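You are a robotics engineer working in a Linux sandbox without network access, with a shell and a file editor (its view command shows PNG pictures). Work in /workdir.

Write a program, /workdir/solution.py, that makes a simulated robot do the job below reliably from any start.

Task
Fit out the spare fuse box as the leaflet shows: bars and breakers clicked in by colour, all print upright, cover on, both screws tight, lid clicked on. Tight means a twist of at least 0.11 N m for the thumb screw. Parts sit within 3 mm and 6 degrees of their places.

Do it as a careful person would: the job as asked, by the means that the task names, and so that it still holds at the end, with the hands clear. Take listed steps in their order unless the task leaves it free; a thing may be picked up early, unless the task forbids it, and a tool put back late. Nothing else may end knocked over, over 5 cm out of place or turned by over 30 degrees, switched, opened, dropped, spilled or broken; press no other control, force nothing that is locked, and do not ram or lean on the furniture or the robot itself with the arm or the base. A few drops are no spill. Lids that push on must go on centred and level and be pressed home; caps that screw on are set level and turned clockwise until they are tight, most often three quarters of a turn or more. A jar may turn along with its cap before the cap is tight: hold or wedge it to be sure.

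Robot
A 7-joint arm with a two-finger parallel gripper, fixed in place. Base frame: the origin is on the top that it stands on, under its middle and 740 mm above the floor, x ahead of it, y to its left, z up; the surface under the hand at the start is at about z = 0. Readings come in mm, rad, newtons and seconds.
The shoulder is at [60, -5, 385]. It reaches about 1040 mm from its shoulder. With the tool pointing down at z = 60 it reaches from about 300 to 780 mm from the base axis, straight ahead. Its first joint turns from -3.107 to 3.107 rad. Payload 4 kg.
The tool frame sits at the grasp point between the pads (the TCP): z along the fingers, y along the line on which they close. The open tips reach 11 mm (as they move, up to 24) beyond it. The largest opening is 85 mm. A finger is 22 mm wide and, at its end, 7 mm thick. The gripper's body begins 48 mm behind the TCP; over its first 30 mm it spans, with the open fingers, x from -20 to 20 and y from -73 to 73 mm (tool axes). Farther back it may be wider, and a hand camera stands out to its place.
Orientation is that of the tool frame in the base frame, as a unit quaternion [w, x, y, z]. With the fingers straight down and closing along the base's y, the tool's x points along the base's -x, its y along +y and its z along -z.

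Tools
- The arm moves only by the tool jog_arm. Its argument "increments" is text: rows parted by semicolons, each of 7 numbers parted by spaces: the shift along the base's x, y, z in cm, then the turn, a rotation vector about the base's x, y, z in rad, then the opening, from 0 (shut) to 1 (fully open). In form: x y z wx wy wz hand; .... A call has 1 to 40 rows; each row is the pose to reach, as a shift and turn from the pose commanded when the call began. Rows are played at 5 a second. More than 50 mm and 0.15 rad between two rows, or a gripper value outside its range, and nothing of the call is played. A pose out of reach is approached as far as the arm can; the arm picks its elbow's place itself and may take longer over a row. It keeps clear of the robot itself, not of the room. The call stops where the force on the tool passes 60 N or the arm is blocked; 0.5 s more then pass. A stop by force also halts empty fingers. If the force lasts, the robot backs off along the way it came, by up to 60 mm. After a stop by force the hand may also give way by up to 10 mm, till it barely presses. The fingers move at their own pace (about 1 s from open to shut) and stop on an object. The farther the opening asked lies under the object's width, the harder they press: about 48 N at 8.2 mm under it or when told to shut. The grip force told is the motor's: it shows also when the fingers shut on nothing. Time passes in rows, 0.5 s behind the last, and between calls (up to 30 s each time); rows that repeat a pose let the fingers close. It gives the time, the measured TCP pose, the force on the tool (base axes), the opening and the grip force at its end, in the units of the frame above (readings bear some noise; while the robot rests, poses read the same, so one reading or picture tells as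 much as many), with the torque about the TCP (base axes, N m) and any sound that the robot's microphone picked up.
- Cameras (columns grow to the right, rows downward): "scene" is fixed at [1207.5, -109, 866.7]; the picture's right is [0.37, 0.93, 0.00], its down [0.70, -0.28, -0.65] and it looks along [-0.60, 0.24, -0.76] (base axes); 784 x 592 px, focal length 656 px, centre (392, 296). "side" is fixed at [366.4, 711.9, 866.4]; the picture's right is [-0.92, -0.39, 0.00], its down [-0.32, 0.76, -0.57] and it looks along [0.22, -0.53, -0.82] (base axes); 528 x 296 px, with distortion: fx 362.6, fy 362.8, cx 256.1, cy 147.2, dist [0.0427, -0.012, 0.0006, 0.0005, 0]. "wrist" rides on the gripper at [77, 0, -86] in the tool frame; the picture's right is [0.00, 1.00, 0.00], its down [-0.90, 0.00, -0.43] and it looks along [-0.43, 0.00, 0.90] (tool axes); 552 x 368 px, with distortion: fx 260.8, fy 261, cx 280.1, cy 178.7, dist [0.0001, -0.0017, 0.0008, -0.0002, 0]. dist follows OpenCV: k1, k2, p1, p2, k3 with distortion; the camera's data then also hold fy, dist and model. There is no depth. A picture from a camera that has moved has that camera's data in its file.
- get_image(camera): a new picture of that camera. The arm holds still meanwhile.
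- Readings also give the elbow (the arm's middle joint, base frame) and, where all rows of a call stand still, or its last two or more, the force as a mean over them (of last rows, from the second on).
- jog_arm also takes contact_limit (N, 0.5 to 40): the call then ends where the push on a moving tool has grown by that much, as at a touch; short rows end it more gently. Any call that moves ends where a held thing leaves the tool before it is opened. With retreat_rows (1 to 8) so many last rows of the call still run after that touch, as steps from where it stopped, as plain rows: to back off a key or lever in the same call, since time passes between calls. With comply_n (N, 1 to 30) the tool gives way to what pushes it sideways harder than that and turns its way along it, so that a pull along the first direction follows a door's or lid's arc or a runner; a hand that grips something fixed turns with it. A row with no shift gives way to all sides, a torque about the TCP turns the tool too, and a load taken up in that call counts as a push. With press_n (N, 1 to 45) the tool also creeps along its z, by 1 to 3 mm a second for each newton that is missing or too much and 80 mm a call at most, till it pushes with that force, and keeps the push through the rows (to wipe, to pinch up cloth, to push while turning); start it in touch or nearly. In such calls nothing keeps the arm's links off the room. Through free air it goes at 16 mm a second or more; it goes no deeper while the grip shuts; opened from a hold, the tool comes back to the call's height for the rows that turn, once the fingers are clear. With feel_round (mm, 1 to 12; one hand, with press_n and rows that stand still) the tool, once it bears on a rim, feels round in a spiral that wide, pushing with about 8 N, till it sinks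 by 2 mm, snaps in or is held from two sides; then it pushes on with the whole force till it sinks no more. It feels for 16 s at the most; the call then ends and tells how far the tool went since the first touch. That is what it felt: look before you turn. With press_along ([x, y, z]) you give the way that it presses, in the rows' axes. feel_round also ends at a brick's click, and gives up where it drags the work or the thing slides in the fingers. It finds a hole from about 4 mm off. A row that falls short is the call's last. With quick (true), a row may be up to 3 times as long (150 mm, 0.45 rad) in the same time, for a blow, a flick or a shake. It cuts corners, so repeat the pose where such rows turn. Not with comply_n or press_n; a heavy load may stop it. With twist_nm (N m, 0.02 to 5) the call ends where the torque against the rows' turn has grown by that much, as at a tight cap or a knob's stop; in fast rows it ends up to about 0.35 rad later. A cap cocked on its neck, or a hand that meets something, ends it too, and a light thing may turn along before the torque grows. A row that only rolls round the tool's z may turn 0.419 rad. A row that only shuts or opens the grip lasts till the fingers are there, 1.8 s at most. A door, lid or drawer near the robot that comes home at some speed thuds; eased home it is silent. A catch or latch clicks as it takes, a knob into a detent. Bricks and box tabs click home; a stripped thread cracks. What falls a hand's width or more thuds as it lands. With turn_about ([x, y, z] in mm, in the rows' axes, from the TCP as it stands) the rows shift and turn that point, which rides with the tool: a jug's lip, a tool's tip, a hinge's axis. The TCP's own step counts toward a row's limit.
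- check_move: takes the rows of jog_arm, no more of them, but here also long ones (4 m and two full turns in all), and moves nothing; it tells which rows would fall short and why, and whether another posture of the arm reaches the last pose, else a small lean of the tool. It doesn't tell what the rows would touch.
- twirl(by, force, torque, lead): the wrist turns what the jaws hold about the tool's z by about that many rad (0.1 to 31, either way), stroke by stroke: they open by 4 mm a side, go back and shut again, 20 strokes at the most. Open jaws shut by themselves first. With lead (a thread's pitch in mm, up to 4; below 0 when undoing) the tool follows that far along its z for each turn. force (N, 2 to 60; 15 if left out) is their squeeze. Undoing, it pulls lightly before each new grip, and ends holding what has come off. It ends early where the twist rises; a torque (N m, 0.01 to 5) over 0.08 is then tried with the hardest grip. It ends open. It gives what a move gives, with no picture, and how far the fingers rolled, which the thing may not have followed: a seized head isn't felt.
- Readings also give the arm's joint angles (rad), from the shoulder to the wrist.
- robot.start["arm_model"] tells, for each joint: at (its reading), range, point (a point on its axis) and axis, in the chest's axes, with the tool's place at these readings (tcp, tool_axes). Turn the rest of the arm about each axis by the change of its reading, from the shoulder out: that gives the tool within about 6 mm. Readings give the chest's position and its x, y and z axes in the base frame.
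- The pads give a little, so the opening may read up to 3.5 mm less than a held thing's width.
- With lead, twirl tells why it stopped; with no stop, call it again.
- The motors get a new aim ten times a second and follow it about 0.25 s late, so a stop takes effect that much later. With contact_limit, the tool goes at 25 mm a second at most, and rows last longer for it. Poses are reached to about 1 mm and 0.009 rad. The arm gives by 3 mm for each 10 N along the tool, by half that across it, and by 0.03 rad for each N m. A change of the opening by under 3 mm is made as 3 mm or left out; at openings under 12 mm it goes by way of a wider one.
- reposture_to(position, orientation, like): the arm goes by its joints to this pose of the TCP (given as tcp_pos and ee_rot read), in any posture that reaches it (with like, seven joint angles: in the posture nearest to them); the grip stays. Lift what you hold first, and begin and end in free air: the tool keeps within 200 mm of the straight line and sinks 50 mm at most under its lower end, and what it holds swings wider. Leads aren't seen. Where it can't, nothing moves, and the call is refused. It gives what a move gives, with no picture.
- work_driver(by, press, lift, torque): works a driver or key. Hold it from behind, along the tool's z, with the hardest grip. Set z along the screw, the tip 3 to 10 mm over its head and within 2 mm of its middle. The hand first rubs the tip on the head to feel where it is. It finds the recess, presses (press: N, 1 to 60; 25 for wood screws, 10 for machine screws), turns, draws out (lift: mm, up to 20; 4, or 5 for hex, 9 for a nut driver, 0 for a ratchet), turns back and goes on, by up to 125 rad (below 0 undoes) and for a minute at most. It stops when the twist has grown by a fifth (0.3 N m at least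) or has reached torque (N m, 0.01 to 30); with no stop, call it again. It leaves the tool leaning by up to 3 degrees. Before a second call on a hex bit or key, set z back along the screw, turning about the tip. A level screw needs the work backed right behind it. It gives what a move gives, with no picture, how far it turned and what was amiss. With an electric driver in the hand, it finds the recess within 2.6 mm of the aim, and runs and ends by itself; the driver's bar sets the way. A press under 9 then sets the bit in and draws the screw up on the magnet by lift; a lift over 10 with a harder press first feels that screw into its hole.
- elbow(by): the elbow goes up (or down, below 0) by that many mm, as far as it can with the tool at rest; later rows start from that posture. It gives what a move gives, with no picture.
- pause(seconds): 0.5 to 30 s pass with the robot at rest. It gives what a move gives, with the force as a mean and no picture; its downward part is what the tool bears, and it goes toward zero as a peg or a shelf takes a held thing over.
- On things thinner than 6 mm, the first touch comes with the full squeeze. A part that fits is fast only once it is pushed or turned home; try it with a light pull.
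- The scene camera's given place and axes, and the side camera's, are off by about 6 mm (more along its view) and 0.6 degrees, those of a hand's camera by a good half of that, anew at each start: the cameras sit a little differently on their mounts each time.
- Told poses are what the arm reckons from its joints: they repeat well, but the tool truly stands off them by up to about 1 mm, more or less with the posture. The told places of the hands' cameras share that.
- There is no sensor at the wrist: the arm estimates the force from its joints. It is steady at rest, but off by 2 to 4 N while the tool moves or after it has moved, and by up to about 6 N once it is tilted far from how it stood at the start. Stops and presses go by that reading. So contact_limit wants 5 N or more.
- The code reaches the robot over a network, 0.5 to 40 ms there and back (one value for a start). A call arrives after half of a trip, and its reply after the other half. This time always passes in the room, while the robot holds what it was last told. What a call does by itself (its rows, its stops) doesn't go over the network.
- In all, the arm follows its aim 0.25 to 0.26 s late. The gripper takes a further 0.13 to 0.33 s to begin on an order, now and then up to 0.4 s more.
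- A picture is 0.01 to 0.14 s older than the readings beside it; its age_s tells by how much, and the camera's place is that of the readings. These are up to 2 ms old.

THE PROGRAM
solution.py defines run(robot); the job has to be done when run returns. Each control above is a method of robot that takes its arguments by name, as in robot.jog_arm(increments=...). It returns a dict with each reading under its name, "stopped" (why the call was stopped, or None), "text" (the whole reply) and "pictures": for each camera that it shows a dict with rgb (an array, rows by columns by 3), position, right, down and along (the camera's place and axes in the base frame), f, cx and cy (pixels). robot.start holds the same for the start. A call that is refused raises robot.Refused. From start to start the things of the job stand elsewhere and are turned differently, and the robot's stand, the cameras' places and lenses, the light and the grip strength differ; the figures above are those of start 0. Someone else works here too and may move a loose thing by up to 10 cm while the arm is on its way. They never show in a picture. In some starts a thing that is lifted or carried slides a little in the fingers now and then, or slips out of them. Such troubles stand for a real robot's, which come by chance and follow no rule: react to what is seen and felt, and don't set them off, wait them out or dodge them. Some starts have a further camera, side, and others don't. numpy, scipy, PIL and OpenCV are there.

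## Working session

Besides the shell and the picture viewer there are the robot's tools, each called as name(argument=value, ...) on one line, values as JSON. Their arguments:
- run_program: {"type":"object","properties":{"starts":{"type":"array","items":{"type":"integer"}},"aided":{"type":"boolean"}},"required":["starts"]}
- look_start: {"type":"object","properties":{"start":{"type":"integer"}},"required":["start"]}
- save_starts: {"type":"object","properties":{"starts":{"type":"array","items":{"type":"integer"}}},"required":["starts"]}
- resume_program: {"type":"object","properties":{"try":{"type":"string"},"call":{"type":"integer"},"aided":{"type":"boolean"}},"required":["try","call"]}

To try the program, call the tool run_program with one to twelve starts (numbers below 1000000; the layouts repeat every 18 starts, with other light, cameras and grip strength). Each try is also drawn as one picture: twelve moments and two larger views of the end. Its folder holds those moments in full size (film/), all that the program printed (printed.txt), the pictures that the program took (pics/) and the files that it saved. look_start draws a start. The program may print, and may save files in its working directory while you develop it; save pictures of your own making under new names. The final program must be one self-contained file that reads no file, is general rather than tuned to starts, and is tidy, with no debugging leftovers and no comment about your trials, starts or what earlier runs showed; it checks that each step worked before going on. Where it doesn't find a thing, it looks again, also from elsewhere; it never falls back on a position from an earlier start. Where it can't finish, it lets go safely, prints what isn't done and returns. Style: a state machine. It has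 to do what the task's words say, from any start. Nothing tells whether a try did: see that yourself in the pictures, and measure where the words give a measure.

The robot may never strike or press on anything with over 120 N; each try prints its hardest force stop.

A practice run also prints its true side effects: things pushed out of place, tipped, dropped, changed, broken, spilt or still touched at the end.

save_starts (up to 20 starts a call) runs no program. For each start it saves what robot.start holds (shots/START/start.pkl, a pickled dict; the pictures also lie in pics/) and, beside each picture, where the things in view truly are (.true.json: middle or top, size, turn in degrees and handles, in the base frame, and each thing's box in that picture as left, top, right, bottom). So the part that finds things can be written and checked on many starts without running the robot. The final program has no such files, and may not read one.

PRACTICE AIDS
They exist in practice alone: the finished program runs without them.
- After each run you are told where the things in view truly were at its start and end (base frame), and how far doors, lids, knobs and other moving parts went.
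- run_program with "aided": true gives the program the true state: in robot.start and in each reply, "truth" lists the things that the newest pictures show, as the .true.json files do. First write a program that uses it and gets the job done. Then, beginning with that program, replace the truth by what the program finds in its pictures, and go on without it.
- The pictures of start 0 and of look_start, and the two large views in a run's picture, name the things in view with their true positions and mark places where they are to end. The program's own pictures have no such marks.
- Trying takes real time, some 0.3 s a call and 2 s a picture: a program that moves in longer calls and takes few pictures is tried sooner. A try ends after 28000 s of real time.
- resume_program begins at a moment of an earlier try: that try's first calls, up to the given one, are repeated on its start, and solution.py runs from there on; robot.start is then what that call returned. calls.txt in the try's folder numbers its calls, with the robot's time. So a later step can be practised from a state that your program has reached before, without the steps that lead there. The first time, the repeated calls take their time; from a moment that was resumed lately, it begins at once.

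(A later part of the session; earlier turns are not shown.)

```bash
cd /workdir; cat src/10_geom.py src/20_shapes.py src/25_parts.py
```

```text
import itertools
from collections import namedtuple
from functools import cached_property, lru_cache

import cv2
import numpy as np
from scipy.spatial.transform import Rotation

# ----------------------------------------------------------------------------
# Geometry. Lengths are in mm, angles in rad, poses are 4 x 4 matrices.
# ----------------------------------------------------------------------------

X, Y, Z = np.eye(3)
DEG = np.pi / 180


def pose(rot=None, pos=(0, 0, 0)):
    result = np.eye(4)
    if rot is not None:
        result[:3, :3] = rot
    result[:3, 3] = pos
    return result


def shift(x=0.0, y=0.0, z=0.0):
    return pose(None, (x, y, z))


def rotation(vector):
    return cv2.Rodrigues(np.asarray(vector, float))[0]


def rotation_vector(rot):
    return Rotation.from_matrix(rot).as_rotvec()


def turn(axis, angle):
    return pose(rotation(np.asarray(axis) * angle))


def inverse(frame):
    return pose(frame[:3, :3].T, -frame[:3, :3].T @ frame[:3, 3])


def apply(frame, points):
    return np.asarray(points) @ frame[:3, :3].T + frame[:3, 3]


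def unit(vectors):
    return vectors / np.maximum(np.linalg.norm(vectors, axis=-1, keepdims=True), 1e-9)


def yaw_of(frame):
    return np.arctan2(frame[1, 0], frame[0, 0])


def angle_between(a, b):
    return np.arccos(np.clip(np.dot(unit(a), unit(b)), -1, 1))


def gap(a, b):
    """Distance and angle from one pose to another."""
    cosine = (np.trace(a[:3, :3].T @ b[:3, :3]) - 1) / 2
    return np.linalg.norm(a[:3, 3] - b[:3, 3]), np.arccos(np.clip(cosine, -1, 1))


def swing(a, b):
    """The shortest rotation that takes direction a to direction b."""
    return rotation(unit(np.cross(a, b)) * angle_between(a, b))


def nudged(frame, step, about):
    """The pose shifted by step[:3] and turned by step[3:] about a point, in the outer axes."""
    rot = rotation(step[3:])
    return pose(rot, about - rot @ about + step[:3]) @ frame


def spread(low, high, step):
    """The middles of equal pieces, about one step long, between two values."""
    count = max(1, int(round((high - low) / step)))
    return low + (np.arange(count) + 0.5) * (high - low) / count


def span(low, high, step):
    """Values from low to high, both included, at most one step apart."""
    return np.linspace(low, high, int(np.ceil((high - low) / step - 1e-9)) + 1)


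def grid(*axes):
    return np.stack(np.meshgrid(*axes, indexing='ij'), -1).reshape(-1, len(axes))


def directions(count):
    """Unit vectors spread evenly over all sides."""
    z, angle = spread(-1, 1, 2 / count), np.arange(count) * np.pi * (3 - np.sqrt(5))
    return np.c_[np.sqrt(1 - z * z) * np.cos(angle), np.sqrt(1 - z * z) * np.sin(angle), z]


def evenly(weights, count):
    """So many indices, each drawn about as often as its weight says."""
    return np.searchsorted(np.cumsum(weights), spread(0, 1, 1 / count) * np.sum(weights))


def poses(rot, pos):
    """Many poses at once; the two arguments broadcast."""
    shape = np.broadcast_shapes(np.shape(rot)[:-2], np.shape(pos)[:-1])
    result = np.tile(np.eye(4), shape + (1, 1))
    result[..., :3, :3], result[..., :3, 3] = rot, pos
    return result


def rotations(vectors):
    return Rotation.from_rotvec(np.array(vectors, float)).as_matrix()


# ----------------------------------------------------------------------------
# Shapes of the things, as blocks and upright rods. Origin: middle of the underside.
# ----------------------------------------------------------------------------

(AIR, WHITE, BLACK, GREEN, RED, BLUE, YELLOW, PURPLE, BRASS, STEEL,
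 WOOD, SMOKE, MAT, TABLE, PAPER, SHEEN) = range(16)
PRINT = 0.5     # depth given to printed patches and holes, which are no obstacles
SKETCH = 48     # points of each kind in a shape's sketch
SIDES = directions(90)


class Shape:
    """blocks: (x0, x1, y0, y1, z0, z1, material); rods: (x, y, radius, z0, z1, material).

    Where two overlap, the later one shows.
    """

    def __init__(self, blocks, rods=(), step=3.0):
        blocks = np.array(blocks, float).reshape(-1, 7)
        self.rods = np.array(rods, float).reshape(-1, 6)
        self.material = np.r_[blocks[:, 6], self.rods[:, 5]].astype(int)
        swell = 1e-4 * np.arange(len(self.material))[:, None]
        self.low = np.sort(blocks[:, :6].reshape(-1, 3, 2))[..., 0] - swell[:len(blocks)]
        self.high = np.sort(blocks[:, :6].reshape(-1, 3, 2))[..., 1] + swell[:len(blocks)]
        self.rods[:, 3:5] += swell[len(blocks):] * [-1, 1]
        x, y, radius, z0, z1 = self.rods[:, :5].T
        low = np.r_[self.low, np.c_[x - radius, y - radius, z0]]
        high = np.r_[self.high, np.c_[x + radius, y + radius, z1]]
        self.pieces = np.stack([low, high], 1)
        self.hulls = self.pieces[(high - low).min(1) > PRINT + 0.1]
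        self.bounds = np.array([low.min(0), high.max(0)])
        self.middle = self.bounds.mean(0)
        self.radius = np.linalg.norm(self.bounds[1] - self.middle)
        self.corners = grid(*self.bounds.T)
        self.step = step
        self.sketches = {}
        self.edge_points, self.edge_ways = self._edges()

    def material_at(self, points):
        within = ((points[:, None] > self.low) & (points[:, None] < self.high)).all(-1)
        x, y, radius, z0, z1 = self.rods[:, :5].T
        round_ = np.hypot(points[:, :1] - x, points[:, 1:2] - y) < radius
        within = np.c_[within, round_ & (points[:, 2:] > z0) & (points[:, 2:] < z1)]
        last = within.shape[1] - 1 - within[:, ::-1].argmax(1)
        return np.where(within.any(1), self.material[last], AIR)

    def _edges(self):
        """Points on the creases and colour borders, with the direction of each."""
        points, ways, sides = [], [], []
        for low, high in zip(self.low, self.high):
            for axis in range(3):
                if high[axis] - low[axis] < 2.0:
                    continue
                values = [[a, b] for a, b in zip(low, high)]
                values[axis] = spread(low[axis], high[axis], self.step)
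                for point in grid(*values):
                    points.append(point)
                    ways.append(np.eye(3)[axis])
                    sides.append(np.eye(3)[axis - 1])
        for x, y, radius, z0, z1, _ in self.rods:
            for z, angle in grid([z0, z1], spread(0, 2 * np.pi, min(self.step / radius, 0.8))):
                points.append([x + radius * np.cos(angle), y + radius * np.sin(angle), z])
                ways.append([-np.sin(angle), np.cos(angle), 0])
                sides.append(Z)
        points, ways, sides = np.array(points), np.array(ways), np.array(sides)
        round_about = np.array([self.material_at(points + 0.2 * (a * sides + b * np.cross(ways, sides)))
                                for a, b in grid([-1, 1], [-1, 1])])
        filled = (round_about != AIR).sum(0)
        mixed = np.where(round_about == AIR, 99, round_about).min(0) != round_about.max(0)
        real = (filled % 2 == 1) | ((filled == 2) & mixed)
        return points[real], ways[real]

    def edges_from(self, eye):
        """The edge points together with the outlines that the rods show to an eye."""
        points, ways = [self.edge_points], [self.edge_ways]
        for x, y, radius, z0, z1, _ in self.rods:
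            distance = np.hypot(eye[0] - x, eye[1] - y)
            if z1 - z0 > 4 and distance > 1.5 * radius:
                angle = np.arctan2(eye[1] - y, eye[0] - x) + np.arccos(radius / distance) * np.array([-1, 1])
                angle, z = grid(angle, spread(z0, z1, self.step)).T
                points.append(np.c_[x + radius * np.cos(angle), y + radius * np.sin(angle), z])
                ways.append(np.tile(Z, (len(z), 1)))
        return np.concatenate(points), np.concatenate(ways)

    def aspect(self, eye, fineness):
        """The edges that an eye of this angular fineness sees.

        For each: point, direction, a step across it, the materials before and after, the change of normal.
        """
        points, ways = self.edges_from(eye)
        distance = np.linalg.norm(points - eye, axis=1)
        keep = np.linalg.norm(np.cross(ways, points - eye), axis=1) > 0.3 * distance
        keep &= (1 - self.cast(eye, points - eye)[0]) * distance < 0.5
        points, ways, distance = points[keep], ways[keep], distance[keep]
        aside = unit(np.cross(ways, points - eye)) * (fineness * distance)[:, None]
        (depth0, left, normal0), (depth1, right, normal1) = (self.cast(eye, points + s * aside - eye) for s in (-1, 1))
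        jump = np.abs(np.minimum(depth0, 9) - np.minimum(depth1, 9)) * distance > 6
        keep = (left != right) | (left != AIR) & (jump | ((normal0 * normal1).sum(1) < 0.5))
        return [field[keep] for field in (points, ways, aside, left, right, normal1 - normal0)]

    def sketch(self, index):
        """A few points on the faces and edges that show from one of SIDES: faces, materials, edges, directions."""
        if index not in self.sketches:
            eye = self.middle + SIDES[index] * (250 + self.radius)
            across = swing(Z, SIDES[index])[:, :2]
            rays = self.middle - eye + grid(*[spread(-1.2, 1.2, 0.04)] * 2) @ across.T * self.radius
            length, material, _ = self.cast(eye, rays)
            share = np.bincount(material)[material] ** -0.5 * (material != AIR)
            faces = evenly(share, SKETCH)
            points, ways, _, left, right, _ = self.aspect(eye, 0.004)
            edges = evenly(np.where(left != right, 1.0, 0.4), SKETCH)
            self.sketches[index] = (eye + rays[faces] * length[faces, None], material[faces], points[edges], ways[edges])
        return self.sketches[index]

    def cast(self, eye, rays):
        """Where rays from the eye first hit: length in rays (inf for a miss), material, normal."""
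        rays = np.where(np.abs(rays) < 1e-9, 1e-9, rays)
        eye = np.broadcast_to(eye, rays.shape)
        rows = np.arange(len(rays))
        a, b = (self.low - eye[:, None]) / rays[:, None], (self.high - eye[:, None]) / rays[:, None]
        enter, leave = np.minimum(a, b), np.maximum(a, b).min(-1)
        face = enter.argmax(-1)
        enter = enter.max(-1)
        if len(self.rods):
            offset = eye[:, None, :2] - self.rods[:, :2]
            square = (rays[:, :2] ** 2).sum(1)[:, None]
            half = (offset * rays[:, None, :2]).sum(-1) / square
            room = half ** 2 - ((offset ** 2).sum(-1) - self.rods[:, 2] ** 2) / square
            root = np.sqrt(np.maximum(room, 0))
            a, b = (self.rods[:, 3] - eye[:, 2:]) / rays[:, 2:], (self.rods[:, 4] - eye[:, 2:]) / rays[:, 2:]
            face = np.c_[face, np.where(np.minimum(a, b) > -half - root, 2, 3)]
            enter = np.c_[enter, np.maximum(np.minimum(a, b), -half - root)]
            leave = np.c_[leave, np.where(room > 0, np.minimum(np.maximum(a, b), root - half), -np.inf)]
        enter = np.where((enter < leave) & (enter > 0), enter, np.inf)
        first = enter.argmin(1)
        length, face = enter[rows, first], face[rows, first]
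        hit = np.isfinite(length)
        normal = -np.sign(rays) * (face[:, None] == np.arange(3))
        curved = hit & (face == 3)
        if curved.any():
            spot = eye[curved] + rays[curved] * length[curved, None]
            normal[curved, :2] = unit(spot[:, :2] - self.rods[first[curved] - len(self.low), :2])
        return length, np.where(hit, self.material[first], AIR), normal * hit[:, None]


def block(x, y, z, material):
    """A block from its three ranges; a single number stands for a range about zero."""
    return tuple(v for r in (x, y, z) for v in ((-r, r) if np.isscalar(r) else r)) + (material,)


def patch(x, y, z, material):
    return block(x, y, (z - PRINT, z), material)


def spot(x, y, radius, z, material):
    return x, y, radius, z - PRINT, z, material


def walls(outer, inner, z, material):
    """Four walls between two half sizes."""
    return ([block((s * inner[0], s * outer[0]), outer[1], z, material) for s in (-1, 1)]
            + [block(outer[0], (s * inner[1], s * outer[1]), z, material) for s in (-1, 1)])


STRIP = (GREEN, RED, BLUE, YELLOW, PURPLE)


def box_shape():
    blocks = [block(130, 85, (0, 3), STEEL), block(124, 74, (3, 7), WHITE)]
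    blocks += walls((124, 74), (117, 67), (7, 22), WHITE) + walls((119.5, 69.5), (117, 67), (22, 30), WHITE)
    blocks += [block(70, 17.5, (13.5, 14.5), STEEL)]
    blocks += [patch((x - 5, x + 5), 2.5, 14.5, BLACK) for x in range(-50, 51, 25)]
    blocks += [patch((18 * k - 26, 18 * k - 10), (-60.5, -43.5), 7, colour) for k, colour in enumerate(STRIP)]
    for s, colour in ((-1, BLUE), (1, GREEN)):
        blocks += [block((s * 63.5, s * 67.5), 12, (14.5, 26.5), WHITE),
                   block((s * 12, s * 68), (49, 61), (7, 21), WHITE),
                   block((s * 20, s * 60), (53.5, 56.5), (21, 26), colour),
                   patch((s * 72, s * 84), (49.2, 60.8), 7, colour)]
    rods = [rod for x in (-105, 105) for rod in
            ((x, 0, 6.5, 7, 45, WHITE), (x, 0, 6.5, 45, 59, BRASS), spot(x, 0, 3, 59, BLACK))]
    return Shape(blocks, rods, step=5)


def module_shape(half, colour):
    blocks = [block(half, 40, (6, 50), WHITE), block(half, 22.5, (50, 67), colour),
              patch(half - 1, (1, 21), 67, WHITE), block(half - 2, (-15, -7), (67, 75), BLACK)]
    blocks += [block(half, (s * 18, s * 40), (0, 6), WHITE) for s in (-1, 1)]
    return Shape(blocks)


def bar_shape(colour):
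    blocks = [block(28, 6.1, (6, 16.3), colour), block(26, 3.8, (16.3, 23), BRASS)]
    blocks += [block(28, (s * 2, s * 6.1), (0, 6), colour) for s in (-1, 1)]
    return Shape(blocks, [(x, 0, 2.5, 23, 23.7, STEEL) for x in spread(-26, 26, 8.7)], step=2.2)


def cover_shape():
    blocks = walls((124, 74), (121, 71), (0, 37), WHITE) + walls((124, 74), (64, 23.5), (37, 40), WHITE)
    blocks += walls((67, 27), (64, 23.5), (40, 52), WHITE)
    blocks += [patch((-56, -38), (-62, -55), 40, YELLOW), patch((-51, -43), (-55, -47), 40, YELLOW)]
    return Shape(blocks, [spot(x, 0, 3, 40, BLACK) for x in (-105, 105)], step=5)


def leaflet_shape():
    """The panel, with its foot edge along x and its print towards z."""
    blocks = [block(210, (0, 300), (-4, 0), PAPER), patch((46, 154), (14, 84), 0, STEEL)]
    blocks += [patch(200, (y - 2, y + 2), 0, STEEL) for y in (12, 100, 187, 274)]
    blocks += [patch((x - 2, x + 2), (y, 274), 0, STEEL) for x, y in ((-200, 12), (-100, 100), (0, 12), (100, 100), (200, 12))]
    return Shape(blocks, step=12)


class Kind:
    """What is known of one sort of thing.

    marks: (material, point) of the spots by which it is told at first sight.
    faces: where the pads may take it: the closing axis, and the ranges along it and the next two axes.
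    tumbles: (axis, quarter turns) to the other poses in which it stays on a level top.
    turns: how many equal looks it has in a turn about its own z (0: it is round).
    slant: how far the hand may lean against the thing's z when it is fitted.
    knob: where the shut fingers press it home, if it is of a sort that clicks.
    """

    def __init__(self, shape, marks, faces=(), tumbles=(), turns=1, slant=0.0, knob=None, upright=np.eye(4)):
        self.shape, self.marks, self.faces, self.knob = shape, marks, faces, knob
        self.tumbles, self.turns, self.slant = tumbles, turns, slant
        self.spins = poses(rotations(np.outer(np.arange(turns or 24) * 2 * np.pi / (turns or 24), Z)), np.zeros(3))
        self.rests = [upright]
        for axis, quarters in tumbles:
            rest = turn(axis, quarters * np.pi / 2)
            self.rests.append(shift(z=-apply(rest, shape.corners)[:, 2].min()) @ rest)

    def canonical(self, frame, up):
        """Of the poses that look the same, one that is like one of the rests when a direction is taken as up."""
        up = up @ frame[:3, :3]
        if self.turns == 0:
            return frame @ turn(Z, np.arctan2(-up[1], -up[0]))
        return frame @ max(self.spins, key=lambda spin: max(rest[2, :3] @ spin[:3, :3].T @ up for rest in self.rests))

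    def misfit(self, frame, goal):
        """The shift of the thing's middle from where a goal has it, and the angle by which it is turned from there."""
        angle = min(gap(frame @ spin, goal)[1] for spin in self.spins) if self.turns else angle_between(frame[:3, 2], goal[:3, 2])
        return apply(frame, self.shape.middle) - apply(goal, self.shape.middle), angle

    def levelled(self, frame):
        """The nearest pose in which the thing lies or stands squarely."""
        up = frame[2, :3]
        square = up * [1, 1, 0] if self.turns == 0 and abs(up[2]) < 0.7 else up * (np.abs(up) == np.abs(up).max())
        return nudged(frame, np.r_[0, 0, 0, rotation_vector(swing(frame[:3, :3] @ square, Z))], apply(frame, self.shape.middle))


def module_kind(half, colour):
    marks = [(BLACK, (0, -11, 71)), (WHITE, (0, 0, 35))] if colour == WHITE else [(colour, (0, -6, 60))]
    faces = [(1, (-22.5, 22.5), (50, 67), (-half, half)), (0, (-half, half), (-22, 22), (10, 62))]
    return Kind(module_shape(half, colour), marks, faces, [(Y, 1), (Y, -1), (X, 1), (X, -1)], knob=(0, 11, 67))


def bar_kind(colour):
    faces = [(0, (-28, 28), (-6, 6), (0, 16)), (1, (-6, 6), (0, 16), (-20, 20)), (2, (0, 23), (-20, 20), (-4, 4))]
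    return Kind(bar_shape(colour), [(colour, (0, 0, 9))], faces, [(X, 1), (X, 2)], turns=2, knob=(0, 0, 23))


BOARD = Shape([block(420, 155, (0, 10), MAT)], step=12)
LEAFLET = leaflet_shape()
BOX = Kind(box_shape(), [(BRASS, (x, 0, 56)) for x in (-105, 105)])
HOLDER = Kind(Shape([block(42, 16, (0, 16), WOOD)], [spot(x, 0, 2.5, 16, BLACK) for x in (-22, 22)]),
              [(WOOD, (0, 0, 16))], turns=2)
BARS = {colour: bar_kind(colour) for colour in (BLUE, GREEN)}
MAIN = module_kind(17.75, WHITE)
BREAKERS = {colour: module_kind(8.75, colour) for colour in STRIP}
COVER = Kind(cover_shape(), [(YELLOW, (-47, -56, 40)), (BLACK, (-105, 0, 40))],
             [(1, (-27, 27), (40, 52), (-67, 67))], slant=65 * DEG)
SCREW = Kind(Shape([], [(0, 0, 2, 0, 14, STEEL), (0, 0, 9.5, 14, 29, BLACK), spot(0, 0, 9.49, 29, SHEEN)], step=1.5),
             [(BLACK, (0, 0, 22))], [(1, (-9.6, 9.6), (14, 29), (-2, 2)), (2, (0, 29), (-4, 4), (-4, 4))],
             [(Y, 1), (Y, 2)], turns=0, slant=62 * DEG, upright=shift(z=-14))
LID = Kind(Shape([block(70.5, 30, (0, 20), SMOKE)], step=4), [(SMOKE, (0, 0, 20))],
           [(1, (-30, 30), (3, 20), (-70, 70))], turns=2, slant=25 * DEG, knob=(0, 0, 20))
```

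```bash
cd /workdir; cat src/30_view.py src/35_search.py
```

```text
# ----------------------------------------------------------------------------
# Pictures, and fitting shapes to them
# ----------------------------------------------------------------------------

MAT_RGB = np.array([76.0, 92.0, 85.0])
WHITE_RGB = np.array([1.0, 1.0, 0.93])
GLARE = 5.4     # log brightness from which a pixel's colour tells little
# Per material: the ends of its run of hues (red - green, blue - green, over brightness), which
# glare pales; the scatter about that run; the least and the greatest log brightness.
TONES = np.array([
    (0.00, 0.00, 0.00, 0.01, 99.0, -9.0, 9.0),          # AIR
    (-0.02, -0.04, 0.04, -0.13, 0.035, 4.0, 5.8),       # WHITE
    (-0.03, -0.01, 0.07, -0.11, 0.060, 0.0, 4.2),       # BLACK
    (-0.32, -0.33, -1.30, -0.93, 0.070, 3.2, 5.3),      # GREEN
    (0.40, -0.05, 1.40, -0.08, 0.060, 3.3, 5.3),        # RED
    (-0.08, 0.20, -0.58, 0.80, 0.085, 3.4, 5.3),        # BLUE
    (0.10, -0.40, 0.30, -0.87, 0.060, 3.8, 5.5),        # YELLOW
    (0.13, 0.16, 0.41, 0.65, 0.055, 3.5, 5.3),          # PURPLE
    (0.08, -0.35, 0.38, -0.72, 0.100, 3.7, 5.6),        # BRASS
    (-0.04, -0.03, 0.07, -0.24, 0.045, 4.1, 5.9),       # STEEL
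    (0.17, -0.23, 0.33, -0.39, 0.045, 3.5, 5.1),        # WOOD
    (-0.10, -0.05, 0.01, -0.04, 0.025, 4.2, 5.4),       # SMOKE
    (-0.19, -0.07, -0.14, -0.09, 0.025, 3.5, 4.7),      # MAT
    (0.02, -0.10, 0.11, -0.18, 0.025, 4.3, 5.6),        # TABLE
    (-0.02, -0.04, 0.07, -0.16, 0.040, 4.0, 5.6),       # PAPER
    (-0.03, -0.01, 0.07, -0.11, 0.050, 0.0, 4.8),       # SHEEN
], np.float32)


def tone(rgb):
    red, green, blue = np.moveaxis(rgb, -1, 0)
    level = (red + green + blue) / 3 + 8
    return np.stack([(red - green) / level, (blue - green) / level, np.log(level)], -1)


def likeness(tones, material):
    """From 0 to 1, how well tones suit a material; anything suits AIR."""
    a0, b0, a1, b1, scatter, least, most = np.moveaxis(TONES[material], -1, 0)
    a, b, level = tones[..., 0] - a0, tones[..., 1] - b0, tones[..., 2]
    along = np.clip((a * (a1 - a0) + b * (b1 - b0)) / ((a1 - a0) ** 2 + (b1 - b0) ** 2), 0, 1)
    miss = ((a - along * (a1 - a0)) ** 2 + (b - along * (b1 - b0)) ** 2) / scatter ** 2
    miss += ((level - np.clip(level, least, most)) / 0.15) ** 2
    return 1 / (1 + (miss / 3) ** 2)


def teal(rgb):
    """Pixels that may be the mat, whatever the camera's colour cast."""
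    a, b, level = np.moveaxis(tone(rgb), -1, 0)
    return (a > -0.4) & (a < -0.05) & (np.abs(b + 0.06) < 0.18) & (level > 3.6) & (level < 5.2)


def colour_gain(pictures):
    """The gain per channel that brings the teal mat to its usual colour."""
    pixels = np.concatenate([cv2.blur(p['rgb'], (5, 5))[::3, ::3].reshape(-1, 3) for p in pictures]).astype(np.float32)
    mat = pixels[teal(pixels)]
    if len(mat) < 50:
        return np.ones(3)
    return MAT_RGB / np.median(mat[mat[:, 1] >= np.percentile(mat[:, 1], 30)], 0)


def sample(image, pixels):
    flat = pixels.reshape(-1, 2).astype(np.float32)
    width = 1024
    padded = np.zeros((-(-len(flat) // width) * width or width, 2), np.float32)
    padded[:len(flat)] = flat
    values = cv2.remap(image, padded.reshape(-1, width, 2), None, cv2.INTER_LINEAR, borderMode=cv2.BORDER_REPLICATE)
    return values.reshape(-1, *image.shape[2:])[:len(flat)].reshape(*pixels.shape[:-1], *image.shape[2:])


class View:
    """A picture with its camera. mount corrects the told place of the camera."""

    def __init__(self, picture, gain, mount=np.eye(4)):
        self.picture = picture
        self.told = pose(np.array([picture['right'], picture['down'], picture['along']]).T, picture['position'])
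        self.told[:3, :3] = Rotation.from_matrix(self.told[:3, :3]).as_matrix()
        self.frame = self.told @ mount
        self.focal = np.array([picture['f'], picture.get('fy', picture['f'])])
        self.centre = np.array([picture['cx'], picture['cy']])
        self.lens = np.array(picture.get('dist', np.zeros(5)), float)
        brightest = 250 * (gain / WHITE_RGB).min() * WHITE_RGB
        self.rgb = cv2.GaussianBlur(np.minimum(picture['rgb'] * gain, brightest).astype(np.float32), (0, 0), 0.6)
        self.clear = np.zeros(self.rgb.shape[:2], np.float32)     # 1 where the hand hides nothing
        self.clear[3:-3, 3:-3] = 1
        self.maps = {}

    @property
    def eye(self):
        return self.frame[:3, 3]

    def project(self, points):
        return self.pixels_of((points - self.eye) @ self.frame[:3, :3])

    def pixels_of(self, local):
        """Pixels of points given in the camera's axes; those far out of sight go outside."""
        flat = np.clip(local[..., :2] / np.maximum(local[..., 2:], 1e-3), -30, 30)
        x, y = np.clip(flat[..., :1], -1.5, 1.5), np.clip(flat[..., 1:], -1.5, 1.5)
        k1, k2, p1, p2, k3 = self.lens
        r2 = x * x + y * y
        bent = flat * (1 + r2 * (k1 + r2 * (k2 + r2 * k3)) + 2 * (p1 * y + p2 * x)) + r2 * [p2, p1]
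        return bent * self.focal + self.centre

    def rays(self, pixels):
        matrix = np.array([[self.focal[0], 0, self.centre[0]], [0, self.focal[1], self.centre[1]], [0, 0, 1]])
        flat = cv2.undistortPoints(np.asarray(pixels, float).reshape(-1, 1, 2), matrix, self.lens)[:, 0]
        return unit(np.c_[flat, np.ones(len(flat))]) @ self.frame[:3, :3].T

    def sees(self, points):
        return sample(self.clear, self.project(points)) > 0.99

    @cached_property
    def tones(self):
        return tone(cv2.GaussianBlur(self.rgb, (0, 0), 0.8))

    def likeness(self, material):
        if material not in self.maps:
            self.maps[material] = likeness(self.tones, material)
        return self.maps[material]

    @cached_property
    def grain(self):
        """The picture's edges, thinned, as vectors at twice the angle of their gradient."""
        logs = np.log(cv2.GaussianBlur(self.rgb, (0, 0), 0.5) + 20)
        logs = 2 * logs - logs.mean(-1, keepdims=True)
        dx, dy = (cv2.Sobel(logs, cv2.CV_32F, k, 1 - k) / 8 for k in (1, 0))
        double = np.dstack([(dx * dx - dy * dy).mean(-1), (2 * dx * dy).mean(-1)])
        power = np.linalg.norm(double, axis=-1)
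        angle = np.arctan2(double[..., 1], double[..., 0]) / 2
        way = np.dstack([np.cos(angle), np.sin(angle)])
        pixels = np.indices(power.shape)[::-1].transpose(1, 2, 0)
        ridge = (power >= sample(power, pixels + way)) & (power > sample(power, pixels - way))
        return double * (ridge * self.clear / (power + 0.025 ** 2))[..., None]

    def blurred_grain(self, width):
        if ('grain', width) not in self.maps:
            blurred = cv2.GaussianBlur(self.grain, (0, 0), width) * self.clear[..., None]
            self.maps['grain', width] = np.clip(2.5 * width * blurred, -1, 1)
        return self.maps['grain', width]


def hidden(eye, points, others):
    """Which points lie behind one of the other things, given as (shape, pose)."""
    result = np.zeros(len(points), bool)
    rays = points - eye
    for shape, frame in others:
        to_middle = apply(frame, shape.middle) - eye
        reach = np.clip(rays @ to_middle / (rays ** 2).sum(1), 0, 1)
        near = ~result & (np.linalg.norm(rays * reach[:, None] - to_middle, axis=1) < shape.radius)
        if near.any():
            length = shape.cast(apply(inverse(frame), eye), rays[near] @ frame[:3, :3])[0]
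            result[near] = (1 - length) * np.linalg.norm(rays[near], axis=1) > 2.0
    return result


class Outline:
    """The edges of a shape that a view should show, and what the picture holds across each."""

    def __init__(self, shape, frame, view, others, reach):
        self.view = view
        eye = apply(inverse(frame), view.eye)
        points, ways, aside, left, right, fold = shape.aspect(eye, 1.2 / view.focal[0])
        keep = view.sees(apply(frame, points))
        keep[keep] = ~hidden(view.eye, apply(frame, points[keep]), others)
        self.points, self.left, self.right = points[keep], left[keep], right[keep]
        self.rise = fold[keep] @ frame[2, :3]
        self.worth = np.where(self.left != self.right, 1.0, 0.5)
        placed = apply(frame, self.points)
        self.pixels = view.project(placed)
        along = unit(view.project(placed + ways[keep] @ frame[:3, :3].T * 0.5) - self.pixels)
        self.across = along[:, ::-1] * [1, -1]
        towards = view.project(placed + aside[keep] @ frame[:3, :3].T) - self.pixels
        self.across *= np.sign((self.across * towards).sum(1))[:, None]
        self._scan(along, reach)

    def _scan(self, along, reach):
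        """The three best steps in the picture across each point: offsets and strengths."""
        offsets = np.arange(-reach - 2, reach + 2.1, 0.5)
        line = self.pixels[:, None] + offsets[:, None] * self.across[:, None]
        rgb = sum(sample(self.view.rgb, line + s * along[:, None]) for s in (-1, 0, 1)) / 3
        tones = tone(rgb)
        change = (rgb[:, 5:-3] - rgb[:, 3:-5]) / (rgb[:, 4:-4].mean(-1, keepdims=True) + 20)
        grey = change.mean(-1)
        slope = np.sqrt(grey ** 2 + 4 * ((change - grey[..., None]) ** 2).mean(-1))
        steep = np.linalg.norm(rgb[:, 5:-3] - rgb[:, 3:-5], axis=-1)
        steep = np.sqrt(steep * slope)
        left, right = self.left[:, None], self.right[:, None]
        least = np.where(tones[..., 2] > GLARE, 0.6, 0.1)
        on_left, on_right = (least + (1 - least) * likeness(tones, side) for side in (left, right))
        suits = np.maximum(on_left[:, :-8], on_left[:, 1:-7]) * np.maximum(on_right[:, 8:], on_right[:, 7:-1])
        strength = slope ** 2 / (slope ** 2 + 0.035 ** 2) * suits
        strength *= np.where((left == right) & (grey * self.rise[:, None] < -0.005), 0.3, 1)
        strength *= sample(self.view.clear, line[:, 4:-4]) > 0.99
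        peak = (steep[:, 1:-1] >= steep[:, :-2]) & (steep[:, 1:-1] > steep[:, 2:])
        strength = strength[:, 1:-1] * peak
        best = np.argsort(-strength, axis=1)[:, :3]
        before, at, after = (np.take_along_axis(steep, best + k, 1) for k in range(3))
        fine = np.clip(0.5 * (before - after) / np.minimum(before - 2 * at + after, -1e-6), -0.5, 0.5)
        self.offsets = offsets[5 + best] + 0.5 * fine
        self.strengths = np.take_along_axis(strength, best, 1)

    def misses(self, frame, width, camera=None):
        """For a pose of the shape: each point's distance to its edge in pixels, and its weight."""
        camera = self.view.frame if camera is None else camera
        pixels = self.view.pixels_of(apply(inverse(camera) @ frame, self.points))
        miss = self.offsets - ((pixels - self.pixels) * self.across).sum(1)[:, None]
        weight = self.strengths * np.exp(-0.5 * (miss / width) ** 2)
        total = weight.sum(1)
        return (miss * weight).sum(1) / (total + 1e-9), self.worth * np.minimum(total, 1)

    def slopes(self, frame, about, camera=None):
        """How the points move across their edges for a small shift and turn of the shape."""
        camera = self.view.frame if camera is None else camera
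        placed = apply(frame, self.points)
        local = apply(inverse(camera), placed)
        pull = self.across * self.view.focal / local[:, 2:]
        pull = np.c_[pull, -(pull * local[:, :2]).sum(1) / local[:, 2]] @ camera[:3, :3].T
        return np.c_[pull, np.cross(placed - about, pull)]


Fit = namedtuple('Fit', 'pose score count')


def fit(shape, frame, views, others=(), slack=(20, 20, 20, 0.3, 0.3, 0.3), reaches=(8, 4, 2), axes=np.eye(3)):
    """Moves a shape till its edges lie on those in the views.

    slack: how far it may well be from the pose given, as shifts and turns in those axes.
    """
    both = np.kron(np.eye(2), axes)
    start, stiffness = frame, both / np.square(slack) @ both.T
    outlines = []
    for reach in reaches:
        outlines = [Outline(shape, frame, view, others, reach + 1) for view in views]
        for width in np.array([0.7, 0.55, 0.45, 0.35, 0.35]) * reach:
            about = apply(frame, shape.middle)
            gone = np.r_[about - apply(start, shape.middle), rotation_vector(frame[:3, :3] @ start[:3, :3].T)]
            matrix, vector = stiffness, -stiffness @ gone
            for outline in outlines:
                miss, weight = outline.misses(frame, width)
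                slopes = outline.slopes(frame, about)
                weighted = slopes.T * (weight / (4 * width ** 2))
                matrix, vector = matrix + weighted @ slopes, vector + weighted @ miss
            frame = nudged(frame, 1.3 * np.linalg.solve(matrix, vector), about)
    count = sum(outline.worth.sum() for outline in outlines)
    return Fit(frame, sum(outline.misses(frame, 0.9)[1].sum() for outline in outlines) / (count + 1e-9), count)


def calibrate(shape, frame, views, mount, reaches=(10, 6, 4, 2, 2)):
    """Finds the hand camera's true mount together with the pose of a level thing seen from several sides."""
    stiffness = 1 / np.square([50, 50, 0.1, 0.001, 0.001, 1, 5, 5, 8, 0.01, 0.01, 0.01])
    start = frame
    for reach in reaches:
        for view in views:
            view.frame = view.told @ mount
        outlines = [Outline(shape, frame, view, (), reach + 1) for view in views]
        for width in np.array([0.7, 0.55, 0.45, 0.35, 0.35]) * reach:
            about = apply(frame, shape.middle)
            gone = np.r_[about - apply(start, shape.middle), rotation_vector(frame[:3, :3] @ start[:3, :3].T),
                         mount[:3, 3], rotation_vector(mount[:3, :3])]
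            matrix, vector = np.diag(stiffness), -stiffness * gone
            for outline in outlines:
                camera = outline.view.told @ mount
                miss, weight = outline.misses(frame, width, camera)
                slopes = np.c_[outline.slopes(frame, about, camera),
                               -outline.slopes(frame, camera[:3, 3], camera) @ np.kron(np.eye(2), camera[:3, :3])]
                weighted = slopes.T * (weight / (4 * width ** 2))
                matrix, vector = matrix + weighted @ slopes, vector + weighted @ miss
            step = 1.3 * np.linalg.solve(matrix, vector)
            frame, mount = nudged(frame, step[:6], about), mount @ pose(rotation(step[9:]), step[6:9])
    for view in views:
        view.frame = view.told @ mount
    return mount, frame


# ----------------------------------------------------------------------------
# Searching pictures for a shape
# ----------------------------------------------------------------------------

RANDOM = np.random.default_rng(0)
FREE = np.array([1, 1, 0.7, 0.7, 0.7, 1])
LEVEL = np.array([1, 1, 0.1, 0.01, 0.01, 1])
DECK = 72.0     # height of the fitted cover's top, on which a thing may be left lying


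def resemblance(shape, frames, views, blur, stride=1, others=()):
    """For many poses, from about 0 to 1: how like the shape's sketch the views look there; what others hide counts nothing."""
    total, seen = np.zeros(len(frames)), np.zeros(len(frames))
    middles = frames[:, :3, :3] @ shape.middle + frames[:, :3, 3]
    materials = np.unique(shape.material)
    for view in views:
        height, width = view.clear.shape
        local = (middles - view.eye) @ view.frame[:3, :3]
        margin = shape.radius * view.focal[0] / np.maximum(local[:, 2:], 1)
        pixels = view.pixels_of(local)
        inside = np.flatnonzero(((pixels > -margin / 2) & (pixels < [width, height] + margin / 2)).all(1) & (local[:, 2] > 40))
        if not len(inside):
            continue
        grain = view.blurred_grain(float(np.clip(np.round(blur * view.focal[0] / np.median(local[inside, 2])), 1, 6)))
        maps = np.stack([(2 * view.likeness(m) - 1) * view.clear for m in materials])
        for chunk in np.array_split(inside, -(-len(inside) // 4000)):
            placed = (inverse(view.frame) @ frames[chunk]).astype(np.float32)
            sides, which = np.unique(((-local[chunk, None] @ placed[:, :3, :3])[:, 0] @ SIDES.T).argmax(1), return_inverse=True)
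            faces, material, edges, ways = (np.array(field)[:, ::stride] for field in zip(*map(shape.sketch, sides)))
            points = np.concatenate([faces, edges, edges + ways], 1).astype(np.float32)[which]
            points = points @ placed[:, :3, :3].transpose(0, 2, 1) + placed[:, None, :3, 3]
            shown = ~hidden(view.eye, apply(view.frame, points.reshape(-1, 3)), others) if others else np.ones(points[..., 0].size, bool)
            face_shown, edge_shown, _ = np.split(shown.reshape(len(chunk), -1), 3, axis=1)
            on_faces, on_edges, ahead = np.split(points[..., :2] / np.maximum(points[..., 2:], 1), 3, axis=1)
            along = ahead - on_edges
            along = (along[..., 0] + 1j * along[..., 1]) ** 2
            (fx, fy), (ex, ey) = (np.clip(np.moveaxis(p * view.focal + view.centre + 0.5, -1, 0), 0,
                                          [[[width - 1]], [[height - 1]]]).astype(int) for p in (on_faces, on_edges))
            colour = (maps[np.searchsorted(materials, material)[which], fy, fx] * face_shown).mean(1)
            found = grain[ey, ex] * edge_shown[..., None]
            edge = -((found[..., 0] * along.real + found[..., 1] * along.imag) / (np.abs(along) + 1e-12)).mean(1)
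            total[chunk] += 0.4 * colour + 0.9 * edge
            seen[chunk] += np.maximum(view.clear[fy, fx].mean(1), view.clear[ey, ex].mean(1))
    return total / (seen + 0.5)


def distinct(shape, frames, scores, count, apart):
    """The best poses, leaving out those whose corners lie near a better one's."""
    order = np.argsort(-scores)[:100 * count]
    corners = frames[order, :3, :3] @ shape.corners.T + frames[order, :3, 3:]
    chosen, left = [], np.arange(len(order))
    while len(left) and len(chosen) < count:
        chosen.append(order[left[0]])
        left = left[np.abs(corners[left] - corners[left[0]]).max((1, 2)) > apart]
    return np.array(chosen, int)


def climb(shape, frames, views, freedom, blurs=(4, 4, 3, 3, 2, 2, 1.5, 1.5), axes=np.eye(3)):
    """Improves poses by random steps. freedom: 0 to 1 for each shift and turn in those axes."""
    tries = 24
    for blur in blurs:
        steps = RANDOM.normal(size=(len(frames), tries, 6)) * freedom * blur * 0.6
        steps = (steps * (RANDOM.random(steps.shape) < 0.6)) @ np.kron(np.eye(2), axes.T)
        steps[:, 0] = 0
        rot = rotations(steps[..., 3:].reshape(-1, 3) * 1.6 / shape.radius).reshape(-1, tries, 3, 3) @ frames[:, None, :3, :3]
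        middles = frames[:, :3, :3] @ shape.middle + frames[:, :3, 3]
        trials = poses(rot, middles[:, None] + steps[..., :3] - rot @ shape.middle)
        scores = resemblance(shape, trials.reshape(-1, 4, 4), views, blur).reshape(-1, tries)
        frames, scores = trials[np.arange(len(frames)), scores.argmax(1)], scores.max(1)
    return frames, scores


def rated_fit(shape, frame, views, others, *settings):
    """A fit with its score made up of the edges that were met and the overall resemblance."""
    result = fit(shape, frame, views, others, *settings)
    edges = result.score * result.count / (result.count + 25)
    overall = resemblance(shape, result.pose[None], views, 1.5, 1, others)[0] * min(1, result.count / 40)
    return result._replace(score=(edges + overall) / 2)


def sunk(shape, frames, others):
    """For each pose, how deep a thing would be in the table or the board, or its bulk in the box or its own twin."""
    ground, solid = (joined([boxes_of(TABLE_SLAB)] + [boxes_of(other.hulls, frame) for other, frame in others if other in shapes])
                     for shapes in ([BOARD], [BOX.shape, COVER.shape, shape]))
    bulk = shape.hulls[np.ptp(shape.hulls, axis=1).prod(1).argmax()]
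    return -np.minimum(clearance(boxes_of(shape.hulls), frames, ground, 0.0), clearance(boxes_of(bulk), frames, solid, 0.0))


def best_fits(shape, guesses, views, others, freedom):
    """The few poses that suit the views best, starting from many rough guesses."""
    guesses = guesses[np.argsort(-resemblance(shape, guesses, views, 4, 3))[:2500]]
    scores = resemblance(shape, guesses, views, 4) - (sunk(shape, guesses, others) > 6.5)
    frames, scores = climb(shape, guesses[distinct(shape, guesses, scores, 40, 8)], views, freedom)
    scores = scores - (sunk(shape, frames, others) > 6.5)
    return [rated_fit(shape, frames[index], views, others, freedom * [8, 8, 8, 0.2, 0.2, 0.2], (4, 2))
            for index in distinct(shape, frames, scores, 5, 4) if scores[index] > scores.max() - 0.15]


def key_map(view, material, others):
    """Where a view shows a material that the known things don't account for: pale ones broadly, others in spots."""
    pale = material in (WHITE, SMOKE)
    known = [apply(frame, grid(*piece.T)) for shape, frame in others for piece, own in zip(shape.pieces, shape.material)
             if own in (material, PAPER) or pale and own != MAT]
    image = view.likeness(material) * (1 - silhouette(view, np.reshape(known, (-1, 8, 3)), 1)) * view.clear
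    scale = view.focal[0] / max(view.eye[2] - 40, 80)
    if pale:
        return cv2.blur(image * (1 - 0.6 * view.likeness(TABLE)), (int(40 * scale),) * 2)
    image = cv2.blur(image, (max(2, int(3 * scale)),) * 2)
    image = cv2.morphologyEx(image, cv2.MORPH_TOPHAT, np.ones((int(45 * scale),) * 2, np.uint8))
    return cv2.dilate(image, np.ones((int(4 * scale) * 2 + 1,) * 2, np.uint8))


def seeds(points, maps, views, count):
    """Those of the points that stand out most in the views' maps."""
    total, seen = np.zeros(len(points)), np.zeros(len(points))
    for view, image in zip(views, maps):
        clear, value = sample(np.dstack([view.clear, image]), view.project(points)).T
        total, seen = total + clear * value, seen + clear
    share = total / (seen + 0.3)
    order = np.argsort(-share)[:count]
    return points[order[share[order] > 0.2]]


def tops(places, others):
    """The height of the table, or of what stands on it, at each place."""
    heights = np.zeros(len(places))
    for shape, frame in others:
        near = np.flatnonzero(np.linalg.norm(places - apply(frame, shape.middle)[:2], axis=1) < shape.radius)
        if len(near):
            eyes = apply(inverse(frame), np.c_[places[near], np.full(len(near), 500.0)])
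            heights[near] = np.maximum(heights[near], 500 - shape.cast(eyes, np.tile(-frame[2, :3], (len(near), 1)))[0])
    return heights


def settled(kind, frame, others):
    """The nearest pose in which a thing rests squarely; on the top under it, if it is about as high as that."""
    frame = kind.levelled(frame)
    up = kind.canonical(frame, Z)[2, :3]
    rest = max(kind.rests, key=lambda rest: rest[2, :3] @ up)
    rise = tops(apply(frame, kind.shape.middle)[None, :2], others)[0] + rest[2, 3] - frame[2, 3]
    return shift(z=rise) @ frame if abs(rise) < 7 else frame


def credit(kind, result, others):
    """A fit's score, less something if the thing would lean, float or be sunk in the ground."""
    leaning = min(1, gap(result.pose, kind.levelled(result.pose))[1] / 0.4)
    props = joined([boxes_of(TABLE_SLAB)] + [boxes_of(shape.hulls, frame) for shape, frame in others])
    floating = clearance(boxes_of(kind.shape.hulls), result.pose, props, 15.0)[0]
    return result.score - 0.07 * leaning - 0.02 * max(0, floating - 4) - 0.04 * max(0, sunk(kind.shape, result.pose, others)[0] - 2)


def search(kind, views, others, places, anyhow=False):
    """The best fits of a thing that rests near one of the places, or lies there anyhow."""
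    guesses, ground = [], tops(places, others)
    for material, mark in kind.marks:
        maps = [key_map(view, material, others) for view in views]
        if anyhow:
            near = seeds(np.array([(x, y, z) for z in range(8, 110, 6) for x, y in places]), maps, views, 600)
            if len(near):
                rot = Rotation.random(50000, random_state=RANDOM).as_matrix()
                guesses.append(poses(rot, near[RANDOM.integers(len(near), size=len(rot))] - rot @ mark))
            continue
        for rest in kind.rests:
            points = np.c_[places, ground + apply(rest, mark)[2]][(ground < 30) | (np.abs(ground - DECK) < 2)]
            near = seeds(points, maps, views, 600 if material in (BLACK, WHITE, SMOKE) else 250)
            whole = 2 * np.pi / (1 if abs(rest[2, 2]) < 0.5 else kind.turns or 50)
            rot = rotations(np.outer(spread(0, whole, min(0.3, 9 / kind.shape.radius)), Z)) @ rest[:3, :3]
            guesses.append(poses(rot, near[:, None] - rot @ mark).reshape(-1, 4, 4))
    if not sum(map(len, guesses)):
        return []
    return best_fits(kind.shape, np.concatenate(guesses), views, others, FREE if anyhow or len(kind.rests) > 1 else LEVEL)


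def find_board(pictures):
    """The rough pose of the teal board, with its y towards the robot, or None."""
    step, xs, ys = 10.0, np.arange(-200, 1400, 10.0), np.arange(-1000, 1000, 10.0)
    points = grid(xs, ys, [10])
    votes, seen = np.zeros(len(points)), np.zeros(len(points))
    for picture in pictures:
        view = View(picture, np.ones(3))
        inside = view.sees(points)
        if inside.sum() > 500:
            tones = tone(sample(cv2.blur(view.rgb, (3, 3)), view.project(points)))
            table = np.median(tones[inside & (tones[:, 2] >= np.percentile(tones[inside, 2], 85))], 0)
            a, b, level = (tones - table).T
            votes += inside * ((a < -0.11) & (a > -0.4) & (np.abs(b - 0.04) < 0.12) & (level < -0.2) & (level > -1.7))
            seen += inside
    image = (votes / np.maximum(seen, 1)).reshape(len(xs), len(ys)).astype(np.float32)
    offsets = grid(*[np.arange(-52, 53) * step] * 2, [0])
    best = (0.2, None)
    for yaw in spread(0, np.pi, 1.5 * DEG):
        beyond = (np.abs(offsets @ rotation(Z * yaw)) - BOARD.bounds[1])[:, :2].max(1).reshape(105, 105)
        inner, rim = (beyond < 0) * (1.0 + 2 * (beyond > -30)), (beyond >= 0) & (beyond < 40)
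        scores = cv2.filter2D(image, -1, inner / inner.sum() - rim / rim.sum(), borderType=cv2.BORDER_CONSTANT)
        if scores.max() > best[0]:
            best = (scores.max(), shift(*points[scores.argmax(), :2]) @ turn(Z, yaw))
    board = best[1]
    return board if board is None or board[:2, 1] @ board[:2, 3] < 0 else board @ turn(Z, np.pi)


def find_leaflet(views, board):
    """The fit of the leaflet's panel, which faces the board from the robot's side."""
    x, y, yaw = grid(span(-250, 250, 10), span(140, 300, 10), span(-0.4, 0.4, 0.04)).T
    guesses = board @ poses(rotations(np.outer(yaw, Z)), np.c_[x, y, 0 * x + 4]) @ turn(X, 60 * DEG)
    scores = resemblance(LEAFLET, guesses, views, 7)
    frames, scores = climb(LEAFLET, guesses[distinct(LEAFLET, guesses, scores, 20, 20)], views, LEVEL, (7, 7, 5, 5, 4, 3, 3, 2))
    return Fit(frames[scores.argmax()], scores.max(), 0)
```

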